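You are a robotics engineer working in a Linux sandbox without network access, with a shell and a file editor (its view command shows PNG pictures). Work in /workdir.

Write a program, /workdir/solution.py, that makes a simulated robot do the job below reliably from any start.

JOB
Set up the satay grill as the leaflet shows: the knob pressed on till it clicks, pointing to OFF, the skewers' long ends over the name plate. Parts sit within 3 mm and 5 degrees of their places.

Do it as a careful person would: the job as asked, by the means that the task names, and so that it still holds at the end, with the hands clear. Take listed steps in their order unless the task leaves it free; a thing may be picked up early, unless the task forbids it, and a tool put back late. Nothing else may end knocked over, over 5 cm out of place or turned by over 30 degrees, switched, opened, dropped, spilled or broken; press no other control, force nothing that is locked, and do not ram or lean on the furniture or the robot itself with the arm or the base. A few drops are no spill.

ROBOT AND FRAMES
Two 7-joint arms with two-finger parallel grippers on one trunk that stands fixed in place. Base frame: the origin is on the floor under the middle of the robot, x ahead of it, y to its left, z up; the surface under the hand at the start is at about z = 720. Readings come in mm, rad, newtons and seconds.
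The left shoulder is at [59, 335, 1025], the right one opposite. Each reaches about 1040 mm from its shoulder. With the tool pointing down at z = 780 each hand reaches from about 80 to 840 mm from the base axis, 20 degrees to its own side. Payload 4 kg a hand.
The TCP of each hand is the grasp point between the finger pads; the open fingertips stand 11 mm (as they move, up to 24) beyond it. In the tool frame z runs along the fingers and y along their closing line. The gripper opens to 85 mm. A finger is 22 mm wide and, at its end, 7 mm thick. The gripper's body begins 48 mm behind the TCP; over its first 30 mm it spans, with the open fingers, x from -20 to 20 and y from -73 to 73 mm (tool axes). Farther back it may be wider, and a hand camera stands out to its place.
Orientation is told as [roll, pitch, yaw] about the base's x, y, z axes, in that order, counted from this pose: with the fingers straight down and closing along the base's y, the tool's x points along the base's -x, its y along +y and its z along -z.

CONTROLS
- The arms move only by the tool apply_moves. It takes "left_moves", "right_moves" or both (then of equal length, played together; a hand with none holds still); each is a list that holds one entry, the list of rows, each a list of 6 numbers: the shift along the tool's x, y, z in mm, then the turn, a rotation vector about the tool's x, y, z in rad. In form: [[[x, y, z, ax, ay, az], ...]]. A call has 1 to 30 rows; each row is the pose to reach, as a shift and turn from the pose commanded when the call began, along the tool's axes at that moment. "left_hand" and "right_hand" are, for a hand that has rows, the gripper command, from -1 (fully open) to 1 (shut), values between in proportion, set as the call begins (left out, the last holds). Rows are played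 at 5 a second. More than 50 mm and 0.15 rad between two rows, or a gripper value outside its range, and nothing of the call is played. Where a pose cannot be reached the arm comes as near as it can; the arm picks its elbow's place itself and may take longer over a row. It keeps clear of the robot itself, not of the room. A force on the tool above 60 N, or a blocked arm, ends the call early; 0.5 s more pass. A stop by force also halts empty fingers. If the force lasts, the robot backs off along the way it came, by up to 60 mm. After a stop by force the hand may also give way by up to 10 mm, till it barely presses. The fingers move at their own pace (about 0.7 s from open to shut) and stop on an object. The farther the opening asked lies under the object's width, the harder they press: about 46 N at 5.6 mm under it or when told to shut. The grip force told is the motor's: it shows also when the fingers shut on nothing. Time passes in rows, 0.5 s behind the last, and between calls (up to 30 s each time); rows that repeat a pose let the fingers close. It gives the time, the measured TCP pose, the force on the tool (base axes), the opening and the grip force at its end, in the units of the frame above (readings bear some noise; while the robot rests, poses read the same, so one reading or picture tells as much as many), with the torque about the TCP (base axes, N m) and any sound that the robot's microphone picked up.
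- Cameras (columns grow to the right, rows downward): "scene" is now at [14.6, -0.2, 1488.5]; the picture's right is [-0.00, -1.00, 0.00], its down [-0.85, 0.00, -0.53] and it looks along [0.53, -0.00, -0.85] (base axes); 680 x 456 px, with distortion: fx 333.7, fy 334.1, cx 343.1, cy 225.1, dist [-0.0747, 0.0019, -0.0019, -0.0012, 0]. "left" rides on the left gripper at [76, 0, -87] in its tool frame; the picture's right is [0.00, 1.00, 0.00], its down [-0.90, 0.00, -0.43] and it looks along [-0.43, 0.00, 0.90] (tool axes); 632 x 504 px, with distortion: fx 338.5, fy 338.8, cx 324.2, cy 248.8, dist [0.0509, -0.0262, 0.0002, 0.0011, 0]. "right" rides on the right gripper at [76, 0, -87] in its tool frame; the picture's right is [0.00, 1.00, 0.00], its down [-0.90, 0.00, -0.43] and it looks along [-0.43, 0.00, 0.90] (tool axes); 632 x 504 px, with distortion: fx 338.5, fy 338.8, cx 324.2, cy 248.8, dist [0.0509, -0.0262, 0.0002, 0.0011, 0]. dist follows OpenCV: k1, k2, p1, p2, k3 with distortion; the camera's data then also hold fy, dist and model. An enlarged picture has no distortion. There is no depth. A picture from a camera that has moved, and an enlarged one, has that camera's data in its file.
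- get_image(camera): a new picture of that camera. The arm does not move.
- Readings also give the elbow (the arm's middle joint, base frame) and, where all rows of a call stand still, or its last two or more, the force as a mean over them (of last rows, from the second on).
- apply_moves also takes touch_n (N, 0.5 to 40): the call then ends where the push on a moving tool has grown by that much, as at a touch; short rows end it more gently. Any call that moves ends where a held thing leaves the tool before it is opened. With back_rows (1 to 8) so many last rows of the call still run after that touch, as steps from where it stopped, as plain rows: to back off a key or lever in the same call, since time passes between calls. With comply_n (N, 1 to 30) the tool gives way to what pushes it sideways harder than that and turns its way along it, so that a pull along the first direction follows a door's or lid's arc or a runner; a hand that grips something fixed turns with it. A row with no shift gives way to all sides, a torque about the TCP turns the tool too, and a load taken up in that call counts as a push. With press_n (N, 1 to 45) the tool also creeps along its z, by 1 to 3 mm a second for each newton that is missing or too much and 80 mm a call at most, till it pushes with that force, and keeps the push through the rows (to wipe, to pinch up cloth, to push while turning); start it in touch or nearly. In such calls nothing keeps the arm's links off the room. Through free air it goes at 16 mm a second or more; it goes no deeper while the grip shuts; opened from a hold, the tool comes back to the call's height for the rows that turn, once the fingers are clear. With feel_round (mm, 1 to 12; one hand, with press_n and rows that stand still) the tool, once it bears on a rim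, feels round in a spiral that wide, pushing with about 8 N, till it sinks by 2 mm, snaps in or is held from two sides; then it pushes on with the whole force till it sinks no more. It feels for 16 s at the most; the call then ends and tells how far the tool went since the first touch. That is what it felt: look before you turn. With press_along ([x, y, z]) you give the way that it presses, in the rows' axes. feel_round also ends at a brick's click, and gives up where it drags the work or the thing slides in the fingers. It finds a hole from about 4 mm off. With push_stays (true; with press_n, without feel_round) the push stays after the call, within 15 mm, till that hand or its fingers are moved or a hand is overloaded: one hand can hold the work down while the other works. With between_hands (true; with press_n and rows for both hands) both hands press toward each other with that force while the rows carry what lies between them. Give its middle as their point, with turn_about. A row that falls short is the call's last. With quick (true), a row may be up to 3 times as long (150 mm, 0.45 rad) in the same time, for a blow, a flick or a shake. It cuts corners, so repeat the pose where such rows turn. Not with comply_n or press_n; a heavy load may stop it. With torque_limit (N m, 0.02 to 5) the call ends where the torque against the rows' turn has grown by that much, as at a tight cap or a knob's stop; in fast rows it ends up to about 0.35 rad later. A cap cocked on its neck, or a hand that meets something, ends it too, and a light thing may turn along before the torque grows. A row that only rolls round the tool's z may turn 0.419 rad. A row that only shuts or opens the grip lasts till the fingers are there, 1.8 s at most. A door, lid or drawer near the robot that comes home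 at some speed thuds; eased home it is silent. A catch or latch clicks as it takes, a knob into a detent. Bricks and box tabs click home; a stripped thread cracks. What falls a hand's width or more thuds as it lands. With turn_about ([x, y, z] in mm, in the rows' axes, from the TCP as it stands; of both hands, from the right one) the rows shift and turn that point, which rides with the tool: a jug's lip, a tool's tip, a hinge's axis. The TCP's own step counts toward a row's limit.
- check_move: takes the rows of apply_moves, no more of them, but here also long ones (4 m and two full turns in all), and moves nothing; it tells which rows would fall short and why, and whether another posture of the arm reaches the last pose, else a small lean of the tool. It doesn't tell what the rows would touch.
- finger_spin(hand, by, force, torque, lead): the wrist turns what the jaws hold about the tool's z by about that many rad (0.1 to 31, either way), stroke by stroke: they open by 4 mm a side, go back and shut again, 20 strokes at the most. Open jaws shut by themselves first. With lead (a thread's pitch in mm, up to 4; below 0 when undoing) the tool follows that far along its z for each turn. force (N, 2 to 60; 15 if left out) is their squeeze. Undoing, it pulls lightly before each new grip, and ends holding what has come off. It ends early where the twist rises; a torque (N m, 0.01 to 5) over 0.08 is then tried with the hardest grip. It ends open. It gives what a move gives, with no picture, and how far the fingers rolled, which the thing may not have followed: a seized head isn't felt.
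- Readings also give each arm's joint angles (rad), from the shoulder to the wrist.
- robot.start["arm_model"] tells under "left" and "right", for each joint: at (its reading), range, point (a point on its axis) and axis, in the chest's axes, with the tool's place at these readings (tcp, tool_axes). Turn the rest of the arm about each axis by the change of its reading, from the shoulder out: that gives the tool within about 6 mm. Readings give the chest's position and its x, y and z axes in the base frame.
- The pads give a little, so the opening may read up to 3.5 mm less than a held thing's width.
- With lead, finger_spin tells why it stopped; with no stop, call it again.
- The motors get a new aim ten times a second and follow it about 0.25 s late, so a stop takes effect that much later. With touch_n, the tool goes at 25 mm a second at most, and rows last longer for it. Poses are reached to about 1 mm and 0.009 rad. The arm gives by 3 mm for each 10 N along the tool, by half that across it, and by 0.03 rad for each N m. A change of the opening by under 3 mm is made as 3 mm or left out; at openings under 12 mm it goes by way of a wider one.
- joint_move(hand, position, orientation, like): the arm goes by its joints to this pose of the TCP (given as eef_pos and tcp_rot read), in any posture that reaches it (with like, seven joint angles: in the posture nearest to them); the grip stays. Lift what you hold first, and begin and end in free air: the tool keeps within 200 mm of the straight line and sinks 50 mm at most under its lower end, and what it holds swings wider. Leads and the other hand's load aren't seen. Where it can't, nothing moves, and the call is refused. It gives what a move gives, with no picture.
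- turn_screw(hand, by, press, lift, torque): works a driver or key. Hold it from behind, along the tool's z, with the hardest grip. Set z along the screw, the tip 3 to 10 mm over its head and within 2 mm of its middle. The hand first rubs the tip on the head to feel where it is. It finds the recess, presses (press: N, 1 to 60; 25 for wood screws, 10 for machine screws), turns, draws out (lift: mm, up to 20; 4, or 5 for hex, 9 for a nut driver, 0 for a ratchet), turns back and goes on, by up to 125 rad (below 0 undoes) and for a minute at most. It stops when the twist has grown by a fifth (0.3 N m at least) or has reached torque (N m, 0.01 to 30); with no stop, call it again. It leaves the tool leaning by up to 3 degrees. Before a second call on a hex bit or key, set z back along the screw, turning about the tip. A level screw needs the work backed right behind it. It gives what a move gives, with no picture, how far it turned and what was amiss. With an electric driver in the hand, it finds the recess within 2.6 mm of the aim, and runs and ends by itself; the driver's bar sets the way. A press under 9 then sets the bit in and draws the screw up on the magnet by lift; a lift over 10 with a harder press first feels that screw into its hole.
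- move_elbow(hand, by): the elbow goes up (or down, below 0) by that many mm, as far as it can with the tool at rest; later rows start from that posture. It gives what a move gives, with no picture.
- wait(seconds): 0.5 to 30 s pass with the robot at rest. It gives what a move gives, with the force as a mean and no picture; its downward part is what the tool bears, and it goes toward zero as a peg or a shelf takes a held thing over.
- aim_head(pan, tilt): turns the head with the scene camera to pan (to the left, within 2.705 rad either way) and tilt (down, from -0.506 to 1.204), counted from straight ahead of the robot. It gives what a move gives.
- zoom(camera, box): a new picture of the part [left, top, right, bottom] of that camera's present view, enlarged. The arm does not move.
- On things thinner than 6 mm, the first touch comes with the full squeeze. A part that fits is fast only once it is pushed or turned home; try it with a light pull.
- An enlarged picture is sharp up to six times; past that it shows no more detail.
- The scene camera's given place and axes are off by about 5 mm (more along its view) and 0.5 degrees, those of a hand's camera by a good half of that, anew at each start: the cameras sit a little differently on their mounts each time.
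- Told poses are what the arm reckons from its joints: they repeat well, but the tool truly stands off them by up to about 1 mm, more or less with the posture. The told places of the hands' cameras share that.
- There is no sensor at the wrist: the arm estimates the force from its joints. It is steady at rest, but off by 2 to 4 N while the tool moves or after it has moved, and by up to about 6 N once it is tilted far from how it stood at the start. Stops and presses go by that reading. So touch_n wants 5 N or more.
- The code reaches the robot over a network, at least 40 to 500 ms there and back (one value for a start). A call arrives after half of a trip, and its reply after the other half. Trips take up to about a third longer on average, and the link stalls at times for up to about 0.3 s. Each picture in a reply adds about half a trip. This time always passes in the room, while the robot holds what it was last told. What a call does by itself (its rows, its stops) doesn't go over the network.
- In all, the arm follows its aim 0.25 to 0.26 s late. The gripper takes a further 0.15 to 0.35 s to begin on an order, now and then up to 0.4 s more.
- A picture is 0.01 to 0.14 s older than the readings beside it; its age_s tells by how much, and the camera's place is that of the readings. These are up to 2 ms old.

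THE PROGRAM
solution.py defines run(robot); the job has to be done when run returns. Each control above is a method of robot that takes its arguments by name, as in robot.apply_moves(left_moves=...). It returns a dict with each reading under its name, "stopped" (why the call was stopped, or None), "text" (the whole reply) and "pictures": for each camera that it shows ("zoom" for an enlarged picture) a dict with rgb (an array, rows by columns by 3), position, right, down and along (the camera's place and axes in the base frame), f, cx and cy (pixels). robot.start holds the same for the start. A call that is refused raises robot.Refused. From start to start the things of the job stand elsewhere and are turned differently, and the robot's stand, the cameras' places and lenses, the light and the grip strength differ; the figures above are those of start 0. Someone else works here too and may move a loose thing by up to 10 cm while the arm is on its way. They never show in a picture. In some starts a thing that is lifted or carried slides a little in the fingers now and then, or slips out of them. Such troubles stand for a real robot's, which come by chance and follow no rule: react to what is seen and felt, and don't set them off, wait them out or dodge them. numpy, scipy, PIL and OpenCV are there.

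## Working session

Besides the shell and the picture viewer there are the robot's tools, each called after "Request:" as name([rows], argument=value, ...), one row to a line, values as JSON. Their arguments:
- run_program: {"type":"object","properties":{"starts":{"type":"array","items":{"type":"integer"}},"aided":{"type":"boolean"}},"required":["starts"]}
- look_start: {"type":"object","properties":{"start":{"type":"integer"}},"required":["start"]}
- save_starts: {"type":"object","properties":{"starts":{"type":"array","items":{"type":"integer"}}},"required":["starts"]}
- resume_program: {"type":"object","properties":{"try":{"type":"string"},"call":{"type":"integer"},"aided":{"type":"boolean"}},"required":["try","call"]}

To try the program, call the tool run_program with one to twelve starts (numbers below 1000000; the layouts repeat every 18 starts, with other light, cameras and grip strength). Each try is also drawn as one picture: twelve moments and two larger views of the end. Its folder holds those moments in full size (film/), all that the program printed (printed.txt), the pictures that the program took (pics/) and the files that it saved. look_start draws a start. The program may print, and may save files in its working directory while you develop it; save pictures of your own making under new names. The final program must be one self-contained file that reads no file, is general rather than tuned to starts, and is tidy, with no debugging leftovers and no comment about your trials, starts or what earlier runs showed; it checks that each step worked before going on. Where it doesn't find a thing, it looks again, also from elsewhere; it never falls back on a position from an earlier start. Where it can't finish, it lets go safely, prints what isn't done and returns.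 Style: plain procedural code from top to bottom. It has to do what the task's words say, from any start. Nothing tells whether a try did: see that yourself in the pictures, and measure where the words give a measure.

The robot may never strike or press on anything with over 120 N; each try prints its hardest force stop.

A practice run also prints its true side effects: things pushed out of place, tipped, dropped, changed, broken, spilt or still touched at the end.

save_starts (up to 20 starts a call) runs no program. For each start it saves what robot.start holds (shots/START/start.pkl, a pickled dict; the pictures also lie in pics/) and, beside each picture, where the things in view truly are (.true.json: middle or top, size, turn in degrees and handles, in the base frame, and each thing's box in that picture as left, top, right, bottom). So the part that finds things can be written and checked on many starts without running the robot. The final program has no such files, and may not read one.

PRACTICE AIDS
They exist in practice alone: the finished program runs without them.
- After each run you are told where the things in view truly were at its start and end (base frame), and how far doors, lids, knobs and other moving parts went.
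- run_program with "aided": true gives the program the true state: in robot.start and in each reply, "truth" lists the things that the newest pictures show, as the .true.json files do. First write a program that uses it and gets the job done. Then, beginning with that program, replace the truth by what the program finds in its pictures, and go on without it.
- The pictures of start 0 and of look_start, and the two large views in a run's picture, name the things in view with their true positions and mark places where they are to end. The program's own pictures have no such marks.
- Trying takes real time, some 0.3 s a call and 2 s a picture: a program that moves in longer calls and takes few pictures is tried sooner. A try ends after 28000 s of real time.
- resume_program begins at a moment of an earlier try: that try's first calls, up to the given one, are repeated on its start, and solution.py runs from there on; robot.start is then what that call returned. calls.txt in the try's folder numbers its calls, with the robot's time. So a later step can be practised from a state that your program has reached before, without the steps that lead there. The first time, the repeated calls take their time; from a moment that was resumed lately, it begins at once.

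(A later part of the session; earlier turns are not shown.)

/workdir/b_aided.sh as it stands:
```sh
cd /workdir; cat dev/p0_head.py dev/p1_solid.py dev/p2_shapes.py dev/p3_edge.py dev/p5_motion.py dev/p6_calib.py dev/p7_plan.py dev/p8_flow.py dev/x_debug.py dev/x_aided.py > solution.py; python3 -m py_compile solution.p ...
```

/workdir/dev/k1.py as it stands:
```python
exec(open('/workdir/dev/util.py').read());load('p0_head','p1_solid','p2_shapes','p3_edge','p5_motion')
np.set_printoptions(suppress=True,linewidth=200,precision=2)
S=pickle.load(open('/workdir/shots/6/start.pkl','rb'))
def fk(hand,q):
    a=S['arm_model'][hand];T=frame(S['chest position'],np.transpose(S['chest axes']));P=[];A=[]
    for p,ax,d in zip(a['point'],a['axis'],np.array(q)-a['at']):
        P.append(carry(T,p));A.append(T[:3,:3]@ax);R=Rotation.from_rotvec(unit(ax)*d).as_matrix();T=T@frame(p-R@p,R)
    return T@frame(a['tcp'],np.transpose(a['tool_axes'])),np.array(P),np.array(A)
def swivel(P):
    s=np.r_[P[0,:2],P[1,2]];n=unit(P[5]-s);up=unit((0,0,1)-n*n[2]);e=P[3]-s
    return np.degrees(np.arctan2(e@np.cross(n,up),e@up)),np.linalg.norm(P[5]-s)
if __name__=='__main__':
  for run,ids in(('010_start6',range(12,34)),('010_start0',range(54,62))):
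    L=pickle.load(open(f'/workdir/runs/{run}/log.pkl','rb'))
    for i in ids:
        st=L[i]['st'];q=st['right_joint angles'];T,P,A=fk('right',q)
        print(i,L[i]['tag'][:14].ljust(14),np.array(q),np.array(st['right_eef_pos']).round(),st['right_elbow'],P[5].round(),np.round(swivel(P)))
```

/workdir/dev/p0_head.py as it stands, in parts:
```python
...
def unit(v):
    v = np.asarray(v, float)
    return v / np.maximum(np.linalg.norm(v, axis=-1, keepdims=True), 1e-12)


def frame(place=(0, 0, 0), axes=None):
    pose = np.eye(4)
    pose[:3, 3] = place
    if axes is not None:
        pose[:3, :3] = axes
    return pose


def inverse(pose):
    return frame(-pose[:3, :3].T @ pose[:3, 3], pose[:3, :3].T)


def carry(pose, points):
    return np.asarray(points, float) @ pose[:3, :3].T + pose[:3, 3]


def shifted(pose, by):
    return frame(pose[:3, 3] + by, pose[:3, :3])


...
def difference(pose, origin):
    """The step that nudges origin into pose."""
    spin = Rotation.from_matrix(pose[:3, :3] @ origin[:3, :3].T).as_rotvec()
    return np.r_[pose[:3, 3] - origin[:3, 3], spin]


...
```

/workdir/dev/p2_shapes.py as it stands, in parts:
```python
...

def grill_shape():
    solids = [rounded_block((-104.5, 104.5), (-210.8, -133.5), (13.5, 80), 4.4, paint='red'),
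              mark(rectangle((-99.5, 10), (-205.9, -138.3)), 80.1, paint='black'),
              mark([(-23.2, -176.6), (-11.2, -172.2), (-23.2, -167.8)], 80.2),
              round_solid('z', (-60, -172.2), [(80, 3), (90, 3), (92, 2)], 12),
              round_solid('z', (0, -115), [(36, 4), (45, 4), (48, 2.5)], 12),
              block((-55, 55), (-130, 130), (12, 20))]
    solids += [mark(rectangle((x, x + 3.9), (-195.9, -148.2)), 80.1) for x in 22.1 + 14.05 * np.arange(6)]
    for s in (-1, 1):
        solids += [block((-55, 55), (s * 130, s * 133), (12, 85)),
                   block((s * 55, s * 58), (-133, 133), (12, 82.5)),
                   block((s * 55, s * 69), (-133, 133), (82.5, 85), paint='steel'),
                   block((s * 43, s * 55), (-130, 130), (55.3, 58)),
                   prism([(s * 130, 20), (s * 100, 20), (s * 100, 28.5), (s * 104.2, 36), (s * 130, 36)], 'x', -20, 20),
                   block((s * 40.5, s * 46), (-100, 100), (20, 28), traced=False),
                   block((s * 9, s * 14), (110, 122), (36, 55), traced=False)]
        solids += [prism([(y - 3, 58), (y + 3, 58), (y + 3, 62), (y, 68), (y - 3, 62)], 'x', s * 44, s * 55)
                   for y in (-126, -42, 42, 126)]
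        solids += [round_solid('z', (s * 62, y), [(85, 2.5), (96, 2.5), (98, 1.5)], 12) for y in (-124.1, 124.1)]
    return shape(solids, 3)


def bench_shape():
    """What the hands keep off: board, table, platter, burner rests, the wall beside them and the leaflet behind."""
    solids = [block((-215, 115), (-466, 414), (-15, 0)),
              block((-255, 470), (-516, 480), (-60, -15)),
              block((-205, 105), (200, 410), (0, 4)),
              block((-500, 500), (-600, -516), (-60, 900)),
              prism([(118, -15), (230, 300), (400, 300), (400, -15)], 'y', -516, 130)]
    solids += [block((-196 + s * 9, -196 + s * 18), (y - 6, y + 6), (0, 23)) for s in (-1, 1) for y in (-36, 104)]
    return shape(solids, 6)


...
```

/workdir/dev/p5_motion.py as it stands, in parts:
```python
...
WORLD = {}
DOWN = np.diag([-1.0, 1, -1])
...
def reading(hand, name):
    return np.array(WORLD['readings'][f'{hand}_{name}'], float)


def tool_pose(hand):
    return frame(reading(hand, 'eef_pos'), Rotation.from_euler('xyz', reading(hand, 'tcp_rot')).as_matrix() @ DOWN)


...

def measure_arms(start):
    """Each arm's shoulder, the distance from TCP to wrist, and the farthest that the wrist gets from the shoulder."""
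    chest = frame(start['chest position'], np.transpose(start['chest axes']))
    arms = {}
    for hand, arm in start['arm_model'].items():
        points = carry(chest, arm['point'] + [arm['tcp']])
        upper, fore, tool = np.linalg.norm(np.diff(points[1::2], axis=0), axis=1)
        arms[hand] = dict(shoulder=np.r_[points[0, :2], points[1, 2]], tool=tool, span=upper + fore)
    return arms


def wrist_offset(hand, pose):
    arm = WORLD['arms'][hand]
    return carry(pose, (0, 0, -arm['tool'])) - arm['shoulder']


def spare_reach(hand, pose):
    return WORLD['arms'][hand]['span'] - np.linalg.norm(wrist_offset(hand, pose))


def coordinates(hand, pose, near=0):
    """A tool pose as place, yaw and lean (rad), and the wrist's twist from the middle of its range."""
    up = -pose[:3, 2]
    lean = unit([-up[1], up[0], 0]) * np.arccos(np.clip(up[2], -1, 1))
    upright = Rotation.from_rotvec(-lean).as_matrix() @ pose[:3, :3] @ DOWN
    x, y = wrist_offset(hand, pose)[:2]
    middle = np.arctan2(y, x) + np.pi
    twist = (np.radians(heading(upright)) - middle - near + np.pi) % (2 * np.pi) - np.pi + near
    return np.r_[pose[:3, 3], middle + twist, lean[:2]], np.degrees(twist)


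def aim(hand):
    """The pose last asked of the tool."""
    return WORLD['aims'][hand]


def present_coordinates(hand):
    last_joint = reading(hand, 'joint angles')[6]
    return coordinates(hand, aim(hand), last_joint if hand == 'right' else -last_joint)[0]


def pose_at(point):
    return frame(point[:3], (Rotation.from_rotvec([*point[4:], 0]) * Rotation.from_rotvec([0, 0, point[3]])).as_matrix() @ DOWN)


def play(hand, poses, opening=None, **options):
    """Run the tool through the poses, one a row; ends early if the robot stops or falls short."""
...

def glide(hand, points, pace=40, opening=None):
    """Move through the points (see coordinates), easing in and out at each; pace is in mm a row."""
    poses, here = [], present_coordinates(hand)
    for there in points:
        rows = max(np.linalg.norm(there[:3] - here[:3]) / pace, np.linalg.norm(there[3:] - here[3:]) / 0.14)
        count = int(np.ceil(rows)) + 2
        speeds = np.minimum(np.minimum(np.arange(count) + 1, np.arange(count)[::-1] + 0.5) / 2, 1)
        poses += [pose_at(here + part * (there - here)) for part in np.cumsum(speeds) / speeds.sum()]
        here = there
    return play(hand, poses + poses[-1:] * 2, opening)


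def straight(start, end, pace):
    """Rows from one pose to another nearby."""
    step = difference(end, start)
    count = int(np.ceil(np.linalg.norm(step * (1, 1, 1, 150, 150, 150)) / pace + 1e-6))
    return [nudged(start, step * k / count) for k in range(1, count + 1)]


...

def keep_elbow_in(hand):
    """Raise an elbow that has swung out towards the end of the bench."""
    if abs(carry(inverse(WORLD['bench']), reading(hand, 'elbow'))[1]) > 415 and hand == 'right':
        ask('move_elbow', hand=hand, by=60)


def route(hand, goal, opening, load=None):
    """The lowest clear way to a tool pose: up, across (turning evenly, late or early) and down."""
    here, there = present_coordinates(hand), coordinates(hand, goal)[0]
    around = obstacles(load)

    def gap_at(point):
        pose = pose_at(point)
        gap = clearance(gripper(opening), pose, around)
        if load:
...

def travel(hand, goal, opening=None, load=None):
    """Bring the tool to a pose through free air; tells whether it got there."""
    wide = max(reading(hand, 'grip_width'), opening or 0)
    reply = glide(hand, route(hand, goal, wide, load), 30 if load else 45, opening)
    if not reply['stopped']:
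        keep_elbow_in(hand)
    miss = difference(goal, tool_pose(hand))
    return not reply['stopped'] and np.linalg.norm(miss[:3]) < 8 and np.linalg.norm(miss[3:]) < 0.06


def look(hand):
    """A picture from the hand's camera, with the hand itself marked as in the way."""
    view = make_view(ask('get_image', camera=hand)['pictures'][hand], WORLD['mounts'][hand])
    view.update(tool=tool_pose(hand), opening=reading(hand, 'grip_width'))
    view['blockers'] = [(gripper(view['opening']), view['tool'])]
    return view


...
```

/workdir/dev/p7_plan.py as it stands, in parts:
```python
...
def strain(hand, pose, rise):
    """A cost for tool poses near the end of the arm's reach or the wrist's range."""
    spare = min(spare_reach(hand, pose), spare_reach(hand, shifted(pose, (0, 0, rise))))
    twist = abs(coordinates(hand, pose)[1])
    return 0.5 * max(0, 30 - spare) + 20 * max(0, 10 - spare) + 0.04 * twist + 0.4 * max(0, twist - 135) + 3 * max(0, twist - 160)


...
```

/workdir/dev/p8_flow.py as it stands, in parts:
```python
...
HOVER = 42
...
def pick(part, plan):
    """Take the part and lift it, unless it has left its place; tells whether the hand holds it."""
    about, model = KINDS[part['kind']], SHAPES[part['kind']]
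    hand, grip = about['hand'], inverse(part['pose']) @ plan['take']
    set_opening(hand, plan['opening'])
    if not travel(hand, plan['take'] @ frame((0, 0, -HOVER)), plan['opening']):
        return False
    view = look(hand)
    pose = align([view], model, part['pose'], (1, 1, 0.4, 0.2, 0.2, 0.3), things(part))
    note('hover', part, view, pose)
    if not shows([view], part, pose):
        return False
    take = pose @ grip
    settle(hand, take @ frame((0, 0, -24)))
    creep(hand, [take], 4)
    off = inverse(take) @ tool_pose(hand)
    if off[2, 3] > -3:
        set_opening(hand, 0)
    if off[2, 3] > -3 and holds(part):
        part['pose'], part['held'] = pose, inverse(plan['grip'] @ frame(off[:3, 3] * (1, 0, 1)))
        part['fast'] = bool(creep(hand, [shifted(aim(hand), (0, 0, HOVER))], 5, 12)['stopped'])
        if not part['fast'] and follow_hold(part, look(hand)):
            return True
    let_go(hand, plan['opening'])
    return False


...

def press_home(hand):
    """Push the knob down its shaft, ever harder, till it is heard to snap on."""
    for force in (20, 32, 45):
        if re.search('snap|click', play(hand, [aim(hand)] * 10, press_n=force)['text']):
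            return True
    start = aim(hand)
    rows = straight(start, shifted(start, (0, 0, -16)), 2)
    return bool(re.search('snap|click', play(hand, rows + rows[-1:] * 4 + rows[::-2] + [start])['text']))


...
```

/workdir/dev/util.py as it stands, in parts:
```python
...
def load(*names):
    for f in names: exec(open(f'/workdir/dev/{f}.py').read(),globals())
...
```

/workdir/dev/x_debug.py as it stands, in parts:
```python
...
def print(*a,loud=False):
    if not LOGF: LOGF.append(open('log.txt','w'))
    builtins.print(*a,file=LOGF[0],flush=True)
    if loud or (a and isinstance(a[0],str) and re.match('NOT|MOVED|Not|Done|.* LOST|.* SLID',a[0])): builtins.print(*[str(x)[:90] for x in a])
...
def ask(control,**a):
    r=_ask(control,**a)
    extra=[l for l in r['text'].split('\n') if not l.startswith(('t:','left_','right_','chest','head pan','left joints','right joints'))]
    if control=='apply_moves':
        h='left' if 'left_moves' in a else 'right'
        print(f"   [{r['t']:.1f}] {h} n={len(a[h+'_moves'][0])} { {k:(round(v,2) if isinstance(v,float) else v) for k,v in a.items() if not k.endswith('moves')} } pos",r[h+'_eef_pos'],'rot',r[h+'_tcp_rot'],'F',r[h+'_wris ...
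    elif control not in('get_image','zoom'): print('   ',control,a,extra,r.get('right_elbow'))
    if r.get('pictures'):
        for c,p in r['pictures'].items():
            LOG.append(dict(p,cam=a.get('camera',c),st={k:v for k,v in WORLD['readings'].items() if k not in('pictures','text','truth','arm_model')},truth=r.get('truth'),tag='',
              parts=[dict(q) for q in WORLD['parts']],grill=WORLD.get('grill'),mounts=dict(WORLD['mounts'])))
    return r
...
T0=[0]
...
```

```bash
cd /workdir; export OMP_NUM_THREADS=1 OPENBLAS_NUM_THREADS=1; cat > dev/k2.py <<'E'
__name__='x';exec(open('/workdir/dev/k1.py').read())
import glob
WORLD['arms']=measure_arms(S)
def sim(hand,q,T1,lam=.02,w=1,steps=14):
    q=np.array(q,float);T0=fk(hand,q)[0];j7=q[6] if hand=='right' else -q[6]
    a=coordinates(hand,T0,j7)[0];b=coordinates(hand,T1)[0]
    for s in np.r_[np.linspace(0,1,steps)[1:],1,1]:
      for it in range(2):
        T,P,A=fk(hand,q);e=difference(pose_at(a+s*(b-a)),T)*(.001,.001,.001,1,1,1)
        J=np.r_[np.cross(A,(T[:3,3]-P)/1000).T,A.T]*w
        q=q+w*(J.T@np.linalg.solve(J@J.T+lam**2*np.eye(6),e))
    return q
rows=[]
for run in ('010_start6','010_start0','010_start13'):
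    L=pickle.load(open(f'/workdir/runs/{run}/log.pkl','rb'))
    for i in range(12,56):
        q0,q1=[L[k]['st']['right_joint angles'] for k in(i,i+1)]
        T1,P1,_=fk('right',q1);T0,P0,_=fk('right',q0)
        if np.linalg.norm(difference(T1,T0)*(1,1,1,150,150,150))<60: continue
        q=sim('right',q0,T1)
        rows.append((swivel(P0)[0],swivel(P1)[0],swivel(fk('right',q)[1])[0],q0[5],q1[5],q1[1],q1[6],q[6]))
print(np.array(rows).round(1)[:60])
r=np.array(rows);print(np.abs(r[:,1]-r[:,2]).mean(),np.abs(r[:,1]-r[:,0]).mean(),np.abs(r[:,1]).mean())
E
python3 dev/k2.py
```

```text
[[ 18.4  12.6  12.7   1.4   0.8   0.7   0.4   0.4]
 [ 12.6   3.9   3.9   0.8   1.6   0.9  -0.3  -0.3]
 [  3.9  -3.2  -3.1   1.6   0.9   0.7  -0.8  -0.8]
 [ -3.2 -12.6 -12.6   0.9   1.3   0.8  -1.8  -1.8]
 [-12.6  -1.1  -1.2   1.3   1.    0.5  -0.8  -0.8]
 [ -1.1  -0.3  -0.4   1.    0.8   0.3   0.1   0.1]
 [ -0.3 -18.8 -18.9   0.8   1.4   0.7  -1.6  -1.6]
 [-18.8 -10.1 -10.4   1.4  -0.6   0.6  -0.2  -0.2]
 [ -3.5 -32.8 -35.6  -0.5   1.2   0.8  -1.8  -1.7]
 [-32.8 -36.7 -37.6   1.1   1.5   1.2  -1.8  -1.8]
 [-36.4 -35.7 -34.6   1.5   1.3   1.   -1.7  -1.7]
 [-35.7  -3.6  -4.    1.3   0.2   0.5   0.3   0.3]
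 [ -3.3  13.3  17.1   0.1   1.3   1.1   1.1   1.1]
 [ 13.8   8.8   9.5   1.3   1.    0.8   1.6   1.6]
 [  7.5   9.5   7.4   1.    1.4   1.1   1.2   1.2]
 [  8.5  -8.1  -9.1   1.4   1.4   1.1   0.    0. ]
 [ -7.8   3.9   6.6   1.3   1.4   1.    1.2   1.2]
 [  4.8  -3.9  -4.5   1.4   1.7   1.2   0.7   0.7]
 [ -3.9  -2.9  -3.    1.7   1.8   1.3   0.8   0.8]
 [ -3.7 -16.5  -8.7   1.7   1.4   1.2  -1.6  -1.6]
 [-16.5 -18.2 -16.4   1.4   1.5   1.1  -1.6  -1.6]
 [-18.2  -5.2  -6.1   1.5   0.8   0.7   0.8   0.8]
 [ -5.2  -5.2  -5.5   0.8   0.6   0.8   0.8   0.8]
 [ -4.7   0.4   2.    0.7   1.3   1.    1.1   1.1]
 [  0.4   1.7   1.1   1.3   1.6   1.    1.    1. ]
 [  1.7  -2.6  -1.9   1.6   0.7   0.7   0.9   0.9]
 [ 24.9  15.2  14.4   1.5   0.7   0.5   0.2   0.2]
 [ 15.2   8.9   9.2   0.7   1.3   0.7  -0.4  -0.4]
 [  8.9   3.    3.3   1.3   0.9   0.5  -1.1  -1.1]
 [  3.   -4.5  -5.4   0.9   1.4   0.7  -2.   -1.9]
 [ -4.5   4.    4.2   1.4   1.    0.3  -1.   -1. ]
 [  4.    0.4   0.4   1.    0.8   0.1   0.    0. ]
 [  0.4  -7.5  -7.5   0.8   1.3   0.4  -1.8  -1.8]
 [ -7.5  -3.3  -3.3   1.3  -0.2   0.5  -0.6  -0.5]
 [ -3.3   8.2  19.9  -0.2   0.9   0.8  -0.1  -0.3]
 [  8.   28.2  29.2   0.9   1.2   1.    0.7   0.7]
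 [ 27.7  -4.7  -5.2   1.3   0.9   0.6  -2.2  -2.2]
 [ -5.3  -7.1  -6.8   0.8   1.2   0.9  -2.   -2. ]
 [ -7.2  -7.6  -7.2   1.1   1.2   0.8  -2.   -2. ]
 [ -7.6  11.4  20.4   1.2   0.6   0.5   1.2   0.9]
 [  8.2  17.5  14.3   0.3   1.4   1.    0.8   0.8]
 [ 17.8  -0.3  -0.3   1.4   0.8   0.6  -0.   -0. ]
 [ -0.2  16.9  17.8   0.8   1.2   0.9   0.9   0.9]
 [ 17.3   0.5   0.3   1.3   1.1   0.9  -0.   -0. ]
 [  0.8  16.5  17.3   1.    1.1   0.8   0.9   0.9]
 [ 16.9  15.2  15.2   1.2   1.    0.7   0.6   0.6]
 [ 15.2  14.7  14.6   1.    0.8   0.8   0.6   0.6]
 [ 14.6  19.4  19.8   0.8   1.4   1.1   0.9   0.9]
 [ 19.4  18.   18.3   1.4   1.3   0.9   0.9   0.9]
 [ 18.    7.7   7.7   1.3   0.7   0.6   0.3   0.3]
 [  7.7   6.    6.    0.7   0.6   0.7   0.3   0.3]
 [  6.6  16.1  17.4   0.6   1.1   0.8   0.8   0.7]
 [ 15.8  16.8  16.8   1.1   1.3   0.8   0.8   0.8]
 [ 31.5  23.6  24.1   1.4   0.9   0.7   0.2   0.2]
 [ 23.6  17.   17.6   0.9   1.6   1.   -0.3  -0.3]
 [ 17.    8.4   7.4   1.6   1.    0.7  -0.9  -0.9]
 [  8.4   0.1   1.    1.    1.3   0.8  -1.9  -1.9]
 [  0.1   9.    8.5   1.3   1.1   0.5  -0.9  -0.9]
 [  9.    7.6   7.5   1.1   0.9   0.4  -0.1  -0.1]
 [  7.6  -5.4  -5.9   0.9   1.4   0.6  -1.7  -1.7]]
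1.2851746800809563 10.15720279819729 12.936267952287665
```

```bash
cd /workdir; python3 - <<'E'
s=open('dev/p5_motion.py').read()
a=s.index('def measure_arms');b=s.index('def coordinates')
s=s[:a]+'''def measure_arms(start):
    """Each arm's joints and shoulder, the distance from TCP to wrist, and how near and far the wrist gets from the shoulder."""
    chest = frame(start['chest position'], np.transpose(start['chest axes']))
    arms = {}
    for hand, arm in start['arm_model'].items():
        points = carry(chest, [*arm['point'], arm['tcp']])
        upper, fore, tool = np.linalg.norm(np.diff(points[1::2], axis=0), axis=1)
        arms[hand] = dict(points=points, axes=unit(arm['axis']) @ chest[:3, :3].T, at=np.array(arm['at']), limits=np.transpose(arm['range']),
                          tcp=chest @ frame(arm['tcp'], np.transpose(arm['tool_axes'])), shoulder=np.r_[points[0, :2], points[1, 2]],
                          tool=tool, span=upper + fore, fold=abs(upper + fore * np.exp(1j * arm['range'][3][1])))
    return arms


def wrist_offset(hand, pose):
    arm = WORLD['arms'][hand]
    return carry(pose, (0, 0, -arm['tool'])) - arm['shoulder']


def spare_reach(hand, pose):
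    arm, distance = WORLD['arms'][hand], np.linalg.norm(wrist_offset(hand, pose))
    return min(arm['span'] - distance, distance - arm['fold'])


def arm_at(hand, joints):
    """The tool's pose, the elbow's place, and how the tool moves (m, rad) with each joint."""
    arm, moved, points, axes = WORLD['arms'][hand], np.eye(4), [], []
    for point, axis, angle in zip(arm['points'], arm['axes'], joints - arm['at']):
        points.append(carry(moved, point))
        axes.append(moved[:3, :3] @ axis)
        spin = cv2.Rodrigues(axis * angle)[0]
        moved = moved @ frame(point - spin @ point, spin)
    tool = moved @ arm['tcp']
    return tool, points[3], np.c_[np.cross(axes, (tool[:3, 3] - points) / 1000), axes].T


def joints_for(hand, joints, pose):
    """The joint angles at a nearby tool pose, reached with the least motion."""
    for _ in range(2):
        tool, _, rates = arm_at(hand, joints)
        step = difference(pose, tool) / (1000, 1000, 1000, 1, 1, 1)
        joints = joints + rates.T @ np.linalg.solve(rates @ rates.T + 4e-4 * np.eye(6), step)
    return joints


def discomfort(hand, joints):
    """A cost for postures with the elbow near the wall, a joint near its end or the wrist nearly straight."""
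    low, high = WORLD['arms'][hand]['limits']
    room = carry(inverse(WORLD['bench']), arm_at(hand, joints)[1])[1] - WALL
    spare = np.delete(np.minimum(joints - low, high - joints), 3).min()
    return max(0, 115 - room) + 3 * max(0, 85 - room) + 300 * max(0, 0.15 - spare) + 40 * max(0, 0.2 - abs(joints[5]))


def swings(hand, joints):
    """Ever longer runs of postures that swing the elbow to either side with the tool at rest."""
    pose, _, rates = arm_at(hand, joints)
    for side in (1, -1):
        run, way = [joints], side * np.linalg.svd(rates)[2][-1]
        for _ in range(7):
            free = np.linalg.svd(arm_at(hand, run[-1])[2])[2][-1]
            way = free * np.sign(free @ way)
            run = run + [joints_for(hand, run[-1] + 0.3 * way, pose)]
            yield run[1:]


def prepare_elbow(hand, poses):
    """Swing the elbow beforehand if the arm would otherwise get into a bad posture on its way through the poses."""
    def cost(run):
        postures = run or [joints]
        for pose in poses:
            postures = postures + [joints_for(hand, postures[-1], pose)]
        costs = [discomfort(hand, posture) for posture in postures]
        return max(costs) + costs[-1] + 1.5 * len(run)

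    joints = reading(hand, 'joint angles')
    if cost([]) > 10:
        for posture in min([[], *swings(hand, joints)], key=cost):
            angles = Rotation.from_matrix(aim(hand)[:3, :3] @ DOWN).as_euler('xyz')
            ask('joint_move', hand=hand, position=aim(hand)[:3, 3].tolist(), orientation=angles.tolist(), like=posture.tolist())
            WORLD['aims'][hand] = tool_pose(hand)


'''+s[b:]
s=s.replace('''def glide(hand, points, pace=40, opening=None):
    """Move through the points (see coordinates), easing in and out at each; pace is in mm a row."""''','''def gliding(hand, points, pace):
    """Rows through the points (see coordinates), easing in and out at each; pace is in mm a row."""''')
s=s.replace("    return play(hand, poses + poses[-1:] * 2, opening)\n","    return poses + poses[-1:] * 2\n")
a=s.index('def keep_elbow_in');b=s.index('def route')
s=s[:a]+s[b:]
a=s.index('def travel');b=s.index('def look')
s=s[:a]+'''def travel(hand, goal, opening=None, load=None, then=()):
    """Bring the tool to a pose through free air, ready to go on through further ones; tells whether it got there."""
    wide = max(reading(hand, 'grip_width'), opening or 0)
    poses = gliding(hand, route(hand, goal, wide, load), 30 if load else 45)
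    prepare_elbow(hand, poses + list(then))
    reply = play(hand, poses, opening)
    miss = difference(goal, tool_pose(hand))
    return not reply['stopped'] and np.linalg.norm(miss[:3]) < 8 and np.linalg.norm(miss[3:]) < 0.06


'''+s[b:]
open('dev/p5_motion.py','w').write(s)
s=open('dev/p2_shapes.py').read()
s=s.replace("def grill_shape():","WALL = -516\n\n\ndef grill_shape():").replace("(-516, 480)","(WALL, 480)").replace("(-600, -516)","(-600, WALL)").replace("'y', -516, 130","'y', WALL, 130")
open('dev/p2_shapes.py','w').write(s)
s=open('dev/p7_plan.py').read()
s=s.replace("spare = min(spare_reach(hand, pose), spare_reach(hand, shifted(pose, (0, 0, rise))))","spare = min(spare_reach(hand, near) for near in (pose, shifted(pose, (0, 0, rise)), pose @ frame((0, 0, -rise))))")
open('dev/p7_plan.py','w').write(s)
s=open('dev/p8_flow.py').read()
s=s.replace("plan['take'] @ frame((0, 0, -HOVER)), plan['opening']):","plan['take'] @ frame((0, 0, -HOVER)), plan['opening'], then=[plan['take']]):")
s=s.replace('''def press_home(hand):
    """Push the knob down its shaft, ever harder, till it is heard to snap on."""
    for force in (20, 32, 45):
        if re.search('snap|click', play(hand, [aim(hand)] * 10, press_n=force)['text']):''','''def press_home(hand):
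    """Push the knob down its shaft, ever harder, till it is heard to snap on."""
    for force in (20, 32, 45):
        if re.search('snap|click', play(hand, [aim(hand)] * 10, press_n=force, press_along=(-aim(hand)[2, :3]).tolist())['text']):''')
open('dev/p8_flow.py','w').write(s)
s=open('dev/x_debug.py').read()
s=s.replace("'j7',r[h+'_joint angles'][6],","'q',np.round(r[h+'_joint angles'],2),")
s=s.replace("""    elif control not in('get_image','zoom'): print('   ',control,a,extra,r.get('right_elbow'))""","""    elif control=='joint_move': h=a['hand'];print(f"   [{r['t']:.1f}] joint_move",h,np.round(a['position'],1),r[h+'_eef_pos'],'like',np.round(a['like'],2),np.round(r[h+'_joint angles'],2),r[h+'_elbow'],extra)
    elif control not in('get_image','zoom'): print('   ',control,a,extra)
    for l in extra:
        if re.search('leant|blocked|thud',l): print('NOTE',r.get('t'),l)""")
open('dev/x_debug.py','w').write(s)
E
sh b_aided.sh; grep -n "SLID" -B2 runs/010_start{0,7,14,17}/log.txt | cut -c1-150 | grep -v "^--" | head -40
```

```text
runs/010_start0/log.txt-159-   [327.7] right n=20 {} pos [647.1, -3.9, 871.3] rot [0.0, 0.0, -1.578] F [0.8, 2.2, 0.5] w 9.9 45.4 elb -189.9 j7 0.942 
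runs/010_start0/log.txt-160-   [329.1] right n=3 {'touch_n': 9} pos [647.1, -3.9, 871.2] rot [0.0, 0.0, -1.578] F [0.7, 2.2, 0.6] w 9.9 45.8 elb -189.
runs/010_start0/log.txt:161:rail SLID 49 [-0.15 -0.1  -2.93] [ 0.01  0.23 -0.11]
runs/010_start0/log.txt-183-   [379.9] right n=14 {} pos [522.8, -3.1, 870.7] rot [-0.002, -0.005, -1.571] F [0.7, 1.2, 0.2] w 9.9 45.7 elb -210.0 j7 
runs/010_start0/log.txt-184-   [381.2] right n=3 {'touch_n': 9} pos [522.8, -3.1, 870.8] rot [-0.002, -0.004, -1.571] F [0.7, 1.1, 0.2] w 9.9 45.4 elb
runs/010_start0/log.txt:185:rail SLID 54 [-1.98  0.03  2.26] [-0.    1.16  0.06]
runs/010_start0/log.txt-193-   [390.1] right n=5 {'touch_n': 15} pos [521.7, -4.0, 858.4] rot [0.001, -0.044, -1.571] F [2.6, 9.7, -1.9] w 9.9 45.5 el
runs/010_start0/log.txt-194-   [391.9] right n=5 {'touch_n': 9} pos [524.0, -8.9, 868.6] rot [-0.001, -0.024, -1.574] F [-1.7, 1.7, -1.2] w 9.9 45.3 e
runs/010_start0/log.txt:195:rail SLID 55 [ 2.06 -0.12 -2.2 ] [ 0.01 -1.01  0.06]
runs/010_start7/log.txt-34-   [104.5] right n=27 {} pos [633.7, -6.3, 864.3] rot [-0.002, -0.005, -1.57] F [1.3, 0.0, 1.2] w 12.0 39.3 elb -198.1 j7 0
runs/010_start7/log.txt-35-   [106.0] right n=3 {'touch_n': 9} pos [633.7, -6.3, 864.7] rot [0.0, -0.005, -1.57] F [1.4, 0.0, 1.3] w 12.0 38.9 elb -19
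runs/010_start7/log.txt:36:liner SLID 23 [-0.62 -0.13 -5.43] [0.01 0.99 0.09]
runs/010_start7/log.txt-87-   [196.6] right n=26 {} pos [635.0, 74.5, 879.8] rot [0.0, 0.176, -1.574] F [1.5, 0.9, 0.6] w 6.0 37.4 elb -188.9 j7 0.874
runs/010_start7/log.txt-88-   [198.0] right n=3 {'touch_n': 9} pos [634.9, 74.6, 880.0] rot [0.0, 0.176, -1.574] F [1.6, 0.8, 0.7] w 6.0 38.2 elb -188
runs/010_start7/log.txt:89:tent SLID 34 [-0.78 -0.15 -9.52] [ 0.01  2.05 -0.01]
runs/010_start7/log.txt-169-   [349.5] right n=20 {} pos [696.2, -10.2, 871.7] rot [-0.002, 0.175, -1.571] F [1.3, 0.0, 0.0] w 10.0 38.9 elb -230.0 j7
runs/010_start7/log.txt-170-   [350.9] right n=3 {'touch_n': 9} pos [696.2, -10.1, 872.0] rot [-0.002, 0.175, -1.571] F [1.2, 0.3, 0.0] w 10.0 38.8 el
runs/010_start7/log.txt:171:rail SLID 51 [ 0.67 -0.25 -3.65] [-0.01 -0.35 -0.05]
runs/010_start14/log.txt-112-   [223.7] right n=24 {} pos [534.5, -4.5, 879.8] rot [0.0, 0.002, -1.571] F [0.2, 0.7, -0.5] w 6.0 55.4 elb -263.0 j7 0.
runs/010_start14/log.txt-113-   [224.8] right n=3 {'touch_n': 9} pos [534.6, -4.5, 880.1] rot [0.0, 0.002, -1.571] F [0.2, 0.7, -0.5] w 6.0 55.1 elb -
runs/010_start14/log.txt:114:tent SLID 39 [ 0.29 -0.02 -6.88] [0.01 0.61 0.06]
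runs/010_start14/log.txt-215-   [400.1] right n=26 {} pos [476.1, -176.5, 875.5] rot [0.002, 0.0, -3.139] F [0.9, 2.0, 1.3] w 12.0 56.8 elb -308.1 j7 
runs/010_start14/log.txt-216-   [401.3] right n=3 {'touch_n': 9} pos [476.1, -176.5, 875.7] rot [0.002, 0.0, -3.139] F [0.9, 2.0, 1.3] w 12.0 57.0 elb
runs/010_start14/log.txt:217:knob SLID 59 [ 0.56  0.34 -3.09] [-0.01  0.07 -0.04]
runs/010_start17/log.txt-187-   [391.8] right n=5 {'touch_n': 15} pos [622.6, -6.2, 858.8] rot [-0.002, 0.019, -1.571] F [1.1, 3.4, -2.2] w 10.1 35.6 
runs/010_start17/log.txt-188-   [393.4] right n=4 {'touch_n': 9} pos [623.8, -7.2, 868.3] rot [0.005, 0.01, -1.58] F [0.4, -0.3, -1.7] w 10.1 34.5 elb
runs/010_start17/log.txt:189:rail SLID 55 [ 1.29  0.11 -2.92] [ 0.01 -0.1   0.02]
```

Request:
run_program(starts=[18,25,24], aided=true)

```text
start 18: the program crashed; ended at 496 s after 254 calls; force stops 0; side effects: none; picture: runs/011_start18/film.png
truly, at the start (base frame, mm): drip liner middle [581.0, -442.0, 744.0], turned 168.0 degrees; burner tube middle [389.0, 30.0, 756.0], turned -90.0 degrees; flame tent middle [400.0, -271.0, 751.0], turned 77.0 degrees; flame tent middle [535.0, -301.0, 751.0], turned 0.0 degrees; flame tent middle [645.0, -301.0, 751.0], turned 0.0 degrees; notched rail middle [476.0, 20.0, 748.0], turned -90.0 degrees; notched rail middle [433.0, 20.0, 748.0], turned -90.0 degrees; satay skewer middle [410.0, 300.0, 748.0], turned 0.0 degrees; satay skewer middle [460.0, 300.0, 748.0], turned 0.0 degrees; satay skewer middle [510.0, 300.0, 748.0], turned 0.0 degrees; satay skewer middle [560.0, 300.0, 748.0], turned 0.0 degrees; satay skewer middle [610.0, 300.0, 748.0], turned 0.0 degrees; satay skewer middle [660.0, 300.0, 748.0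], turned 0.0 degrees; grill knob middle [356.0, -143.0, 742.0], turned 113.0 degrees; grill body middle [585.0, -44.0, 784.0], turned -90.0 degrees; leaf platter middle [535.0, 301.0, 737.0], turned -90.0 degrees
truly, at the end (base frame, mm): drip liner middle [584.0, -6.0, 764.0], turned -90.0 degrees; burner tube middle [389.0, 30.0, 756.0], turned -90.0 degrees; flame tent middle [584.0, 78.0, 809.0], turned 90.0 degrees; flame tent middle [584.0, -5.0, 809.0], turned 90.0 degrees; flame tent middle [585.0, -90.0, 809.0], turned 90.0 degrees; notched rail middle [523.0, -5.0, 833.0], turned -90.0 degrees; notched rail middle [646.0, -6.0, 833.0], turned -90.0 degrees; satay skewer middle [410.0, 300.0, 748.0], turned 0.0 degrees; satay skewer middle [460.0, 300.0, 748.0], turned 0.0 degrees; satay skewer middle [510.0, 300.0, 748.0], turned 0.0 degrees; satay skewer middle [560.0, 300.0, 748.0], turned 0.0 degrees; satay skewer middle [610.0, 300.0, 748.0], turned 0.0 degrees; satay skewer middle [660.0, 300.0, 748.0], turned 0.0 degrees; grill knob middle [356.0, -143.0, 742.0], turned 113.0 degrees; grill board middle [535.0, -30.0, 739.0], turned -90.0 degrees; grill body middle [584.0, -44.0, 784.0], turned -90.0 degrees
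liner SLID 23 [-0.28 -0.28 -4.83] [-0.01 -0.06 -0.06]
NOT DONE burner
tent SLID 37 [ 0.14  0.18 -6.79] [-0.01  0.03 -0.04]
rail SLID 52 [-1.48 -0.25  3.34] [ 0.01 -1.37 -0.02]
rail SLID 53 [-2.07 -0.19  3.54] [-0.01 -1.96 -0.13]
rail SLID 54 [ 0.52  0.05 -1.42] [ 0.   -5.93 -0.04]
rail SLID 55 [-1.49 -0.19  6.47] [0.   1.54 0.13]
rail LOST #58
rail SLID 61 [-1.6  -0.29  2.4 ] [-0.    0.34 -0.15]
Traceback (most recent call last):
  File "solution.py", line 1122, in run
    try: _run(robot)
         ~~~~^^^^^^^
  File "solution.py", line 1059, in run
    if not fit_part(part, seat):
           ~~~~~~~~^^^^^^^^^^^^
  File "solution.py", line 1010, in fit_part
    view = locate(part, seat)
  File "solution.py", line 1140, in locate
    travel(hand,viewpoint(hand,carry(part['pose'],model['box'].mean(0)),about['distance'],axes),OPEN)
    ~~~~~~^^^^^^^^^^^^^^^^^^^^^^^^^^^^^^^^^^^^^^^^^^^^^^^^^^^^^^^^^^^^^^^^^^^^^^^^^^^^^^^^^^^^^^^^^^^
  File "solution.py", line 741, in travel
    prepare_elbow(hand, poses + list(then))
    ~~~~~~~~~~~~~^^^^^^^^^^^^^^^^^^^^^^^^^^
  File "solution.py", line 594, in prepare_elbow
    ask('joint_move', hand=hand, position=aim(hand)[:3, 3].tolist(), orientation=angles.tolist(), like=posture.tolist())
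    ~~~^^^^^^^^^^^^^^^^^^^^^^^^^^^^^^^^^^^^^^^^^^^^^^^^^^^^^^^^^^^^^^^^^^^^^^^^^^^^^^^^^^^^^^^^^^^^^^^^^^^^^^^^^^^^^^^^^
  File "solution.py", line 1074, in ask
    r=_ask(control,**a)
  File "solution.py", line 500, in ask
    reply = getattr(WORLD['robot'], control)(**arguments)
Refused: it found no way there; nothing moved

start 25: the program ran to its end; ended at 890 s after 389 calls; force stops 0; side effects: none; picture: runs/011_start25/film.png
truly, at the start (base frame, mm): drip liner middle [585.0, -425.0, 744.0], turned 0.0 degrees; burner tube middle [439.0, 30.0, 756.0], turned -90.0 degrees; flame tent middle [475.0, -301.0, 751.0], turned 0.0 degrees; flame tent middle [585.0, -301.0, 751.0], turned 0.0 degrees; flame tent middle [695.0, -301.0, 751.0], turned 0.0 degrees; notched rail middle [526.0, 20.0, 748.0], turned -90.0 degrees; notched rail middle [483.0, 20.0, 748.0], turned -90.0 degrees; satay skewer middle [460.0, 300.0, 748.0], turned 0.0 degrees; satay skewer middle [510.0, 300.0, 748.0], turned 0.0 degrees; satay skewer middle [560.0, 300.0, 748.0], turned 0.0 degrees; satay skewer middle [610.0, 300.0, 748.0], turned 0.0 degrees; satay skewer middle [660.0, 300.0, 748.0], turned 0.0 degrees; satay skewer middle [710.0, 300.0, 748.0], turned 0.0 degrees; grill knob middle [406.0, -196.0, 742.0], turned -87.0 degrees; grill body middle [635.0, -44.0, 784.0], turned -90.0 degrees; grill board middle [585.0, -30.0, 739.0], turned -90.0 degrees
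truly, at the end (base frame, mm): drip liner middle [635.0, -6.0, 764.0], turned 90.0 degrees; burner tube middle [636.0, -6.0, 782.0], turned -90.0 degrees; flame tent middle [635.0, 78.0, 809.0], turned 90.0 degrees; flame tent middle [636.0, -6.0, 809.0], turned 90.0 degrees; flame tent middle [635.0, -90.0, 809.0], turned 90.0 degrees; notched rail middle [573.0, -5.0, 833.0], turned -90.0 degrees; notched rail middle [697.0, -6.0, 833.0], turned -90.0 degrees; satay skewer middle [456.0, 304.0, 748.0], turned 0.0 degrees; satay skewer middle [617.0, -63.0, 837.0], turned -90.0 degrees; satay skewer middle [617.0, -25.0, 837.0], turned -90.0 degrees; satay skewer middle [617.0, 15.0, 837.0], turned -90.0 degrees; satay skewer middle [617.0, 51.0, 837.0], turned -91.0 degrees; satay skewer middle [617.0, 89.0, 837.0], turned -90.0 degrees; grill knob middle [575.0, -177.0, 829.0], turned -90.0 degrees; grill body middle [635.0, -44.0, 784.0], turned -90.0 degrees; grill board middle [585.0, -30.0, 739.0], turned -90.0 degrees
NOTE 523.2 the right upper arm leant on something, up to 82 N
NOTE 523.2 stopped in row 7 (right hand): the arm was blocked (upper arm on something outside); the c
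NOT DONE skewer

start 24: the program ran to its end; ended at 655 s after 342 calls; force stops 0; side effects: none; picture: runs/011_start24/film.png
truly, at the start (base frame, mm): drip liner middle [612.0, -443.0, 744.0], turned -173.0 degrees; burner tube middle [489.0, 30.0, 756.0], turned -90.0 degrees; flame tent middle [525.0, -301.0, 751.0], turned 0.0 degrees; flame tent middle [635.0, -269.0, 751.0], turned -89.0 degrees; flame tent middle [745.0, -301.0, 751.0], turned 0.0 degrees; notched rail middle [576.0, 20.0, 748.0], turned -90.0 degrees; notched rail middle [533.0, 20.0, 748.0], turned -90.0 degrees; satay skewer middle [510.0, 300.0, 748.0], turned 0.0 degrees; satay skewer middle [560.0, 300.0, 748.0], turned 0.0 degrees; satay skewer middle [610.0, 300.0, 748.0], turned 0.0 degrees; satay skewer middle [660.0, 300.0, 748.0], turned 0.0 degrees; satay skewer middle [710.0, 300.0, 748.0], turned 0.0 degrees; satay skewer middle [760.0, 300.0, 748.0], turned 0.0 degrees; grill knob middle [500.0, -157.0, 749.0], turned -21.0 degrees; grill body middle [685.0, -44.0, 784.0], turned -90.0 degrees; grill board middle [635.0, -30.0, 739.0], turned -90.0 degrees
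truly, at the end (base frame, mm): drip liner middle [685.0, -5.0, 764.0], turned -90.0 degrees; burner tube middle [489.0, 30.0, 756.0], turned -90.0 degrees; flame tent middle [685.0, 78.0, 809.0], turned 90.0 degrees; flame tent middle [684.0, -5.0, 809.0], turned -90.0 degrees; flame tent middle [684.0, -89.0, 809.0], turned 90.0 degrees; notched rail middle [623.0, -6.0, 833.0], turned -90.0 degrees; notched rail middle [747.0, -5.0, 833.0], turned -90.0 degrees; satay skewer middle [666.0, -100.0, 838.0], turned -90.0 degrees; satay skewer middle [666.0, -63.0, 838.0], turned -90.0 degrees; satay skewer middle [666.0, -24.0, 837.0], turned -90.0 degrees; satay skewer middle [666.0, 14.0, 837.0], turned -90.0 degrees; satay skewer middle [667.0, 51.0, 838.0], turned -90.0 degrees; satay skewer middle [666.0, 89.0, 838.0], turned -90.0 degrees; grill knob middle [625.0, -177.0, 829.0], turned -90.0 degrees; leaf platter middle [635.0, 301.0, 737.0], turned -90.0 degrees
liner SLID 23 [-1.87 -0.05 -4.76] [-0.01 -0.92  0.04]
NOT DONE burner
tent SLID 37 [-0.16  0.13 -3.54] [-0.01  0.11 -0.1 ]
tent SLID 42 [ 0.46 -0.19 -6.54] [-0.01 -0.06 -0.01]
```

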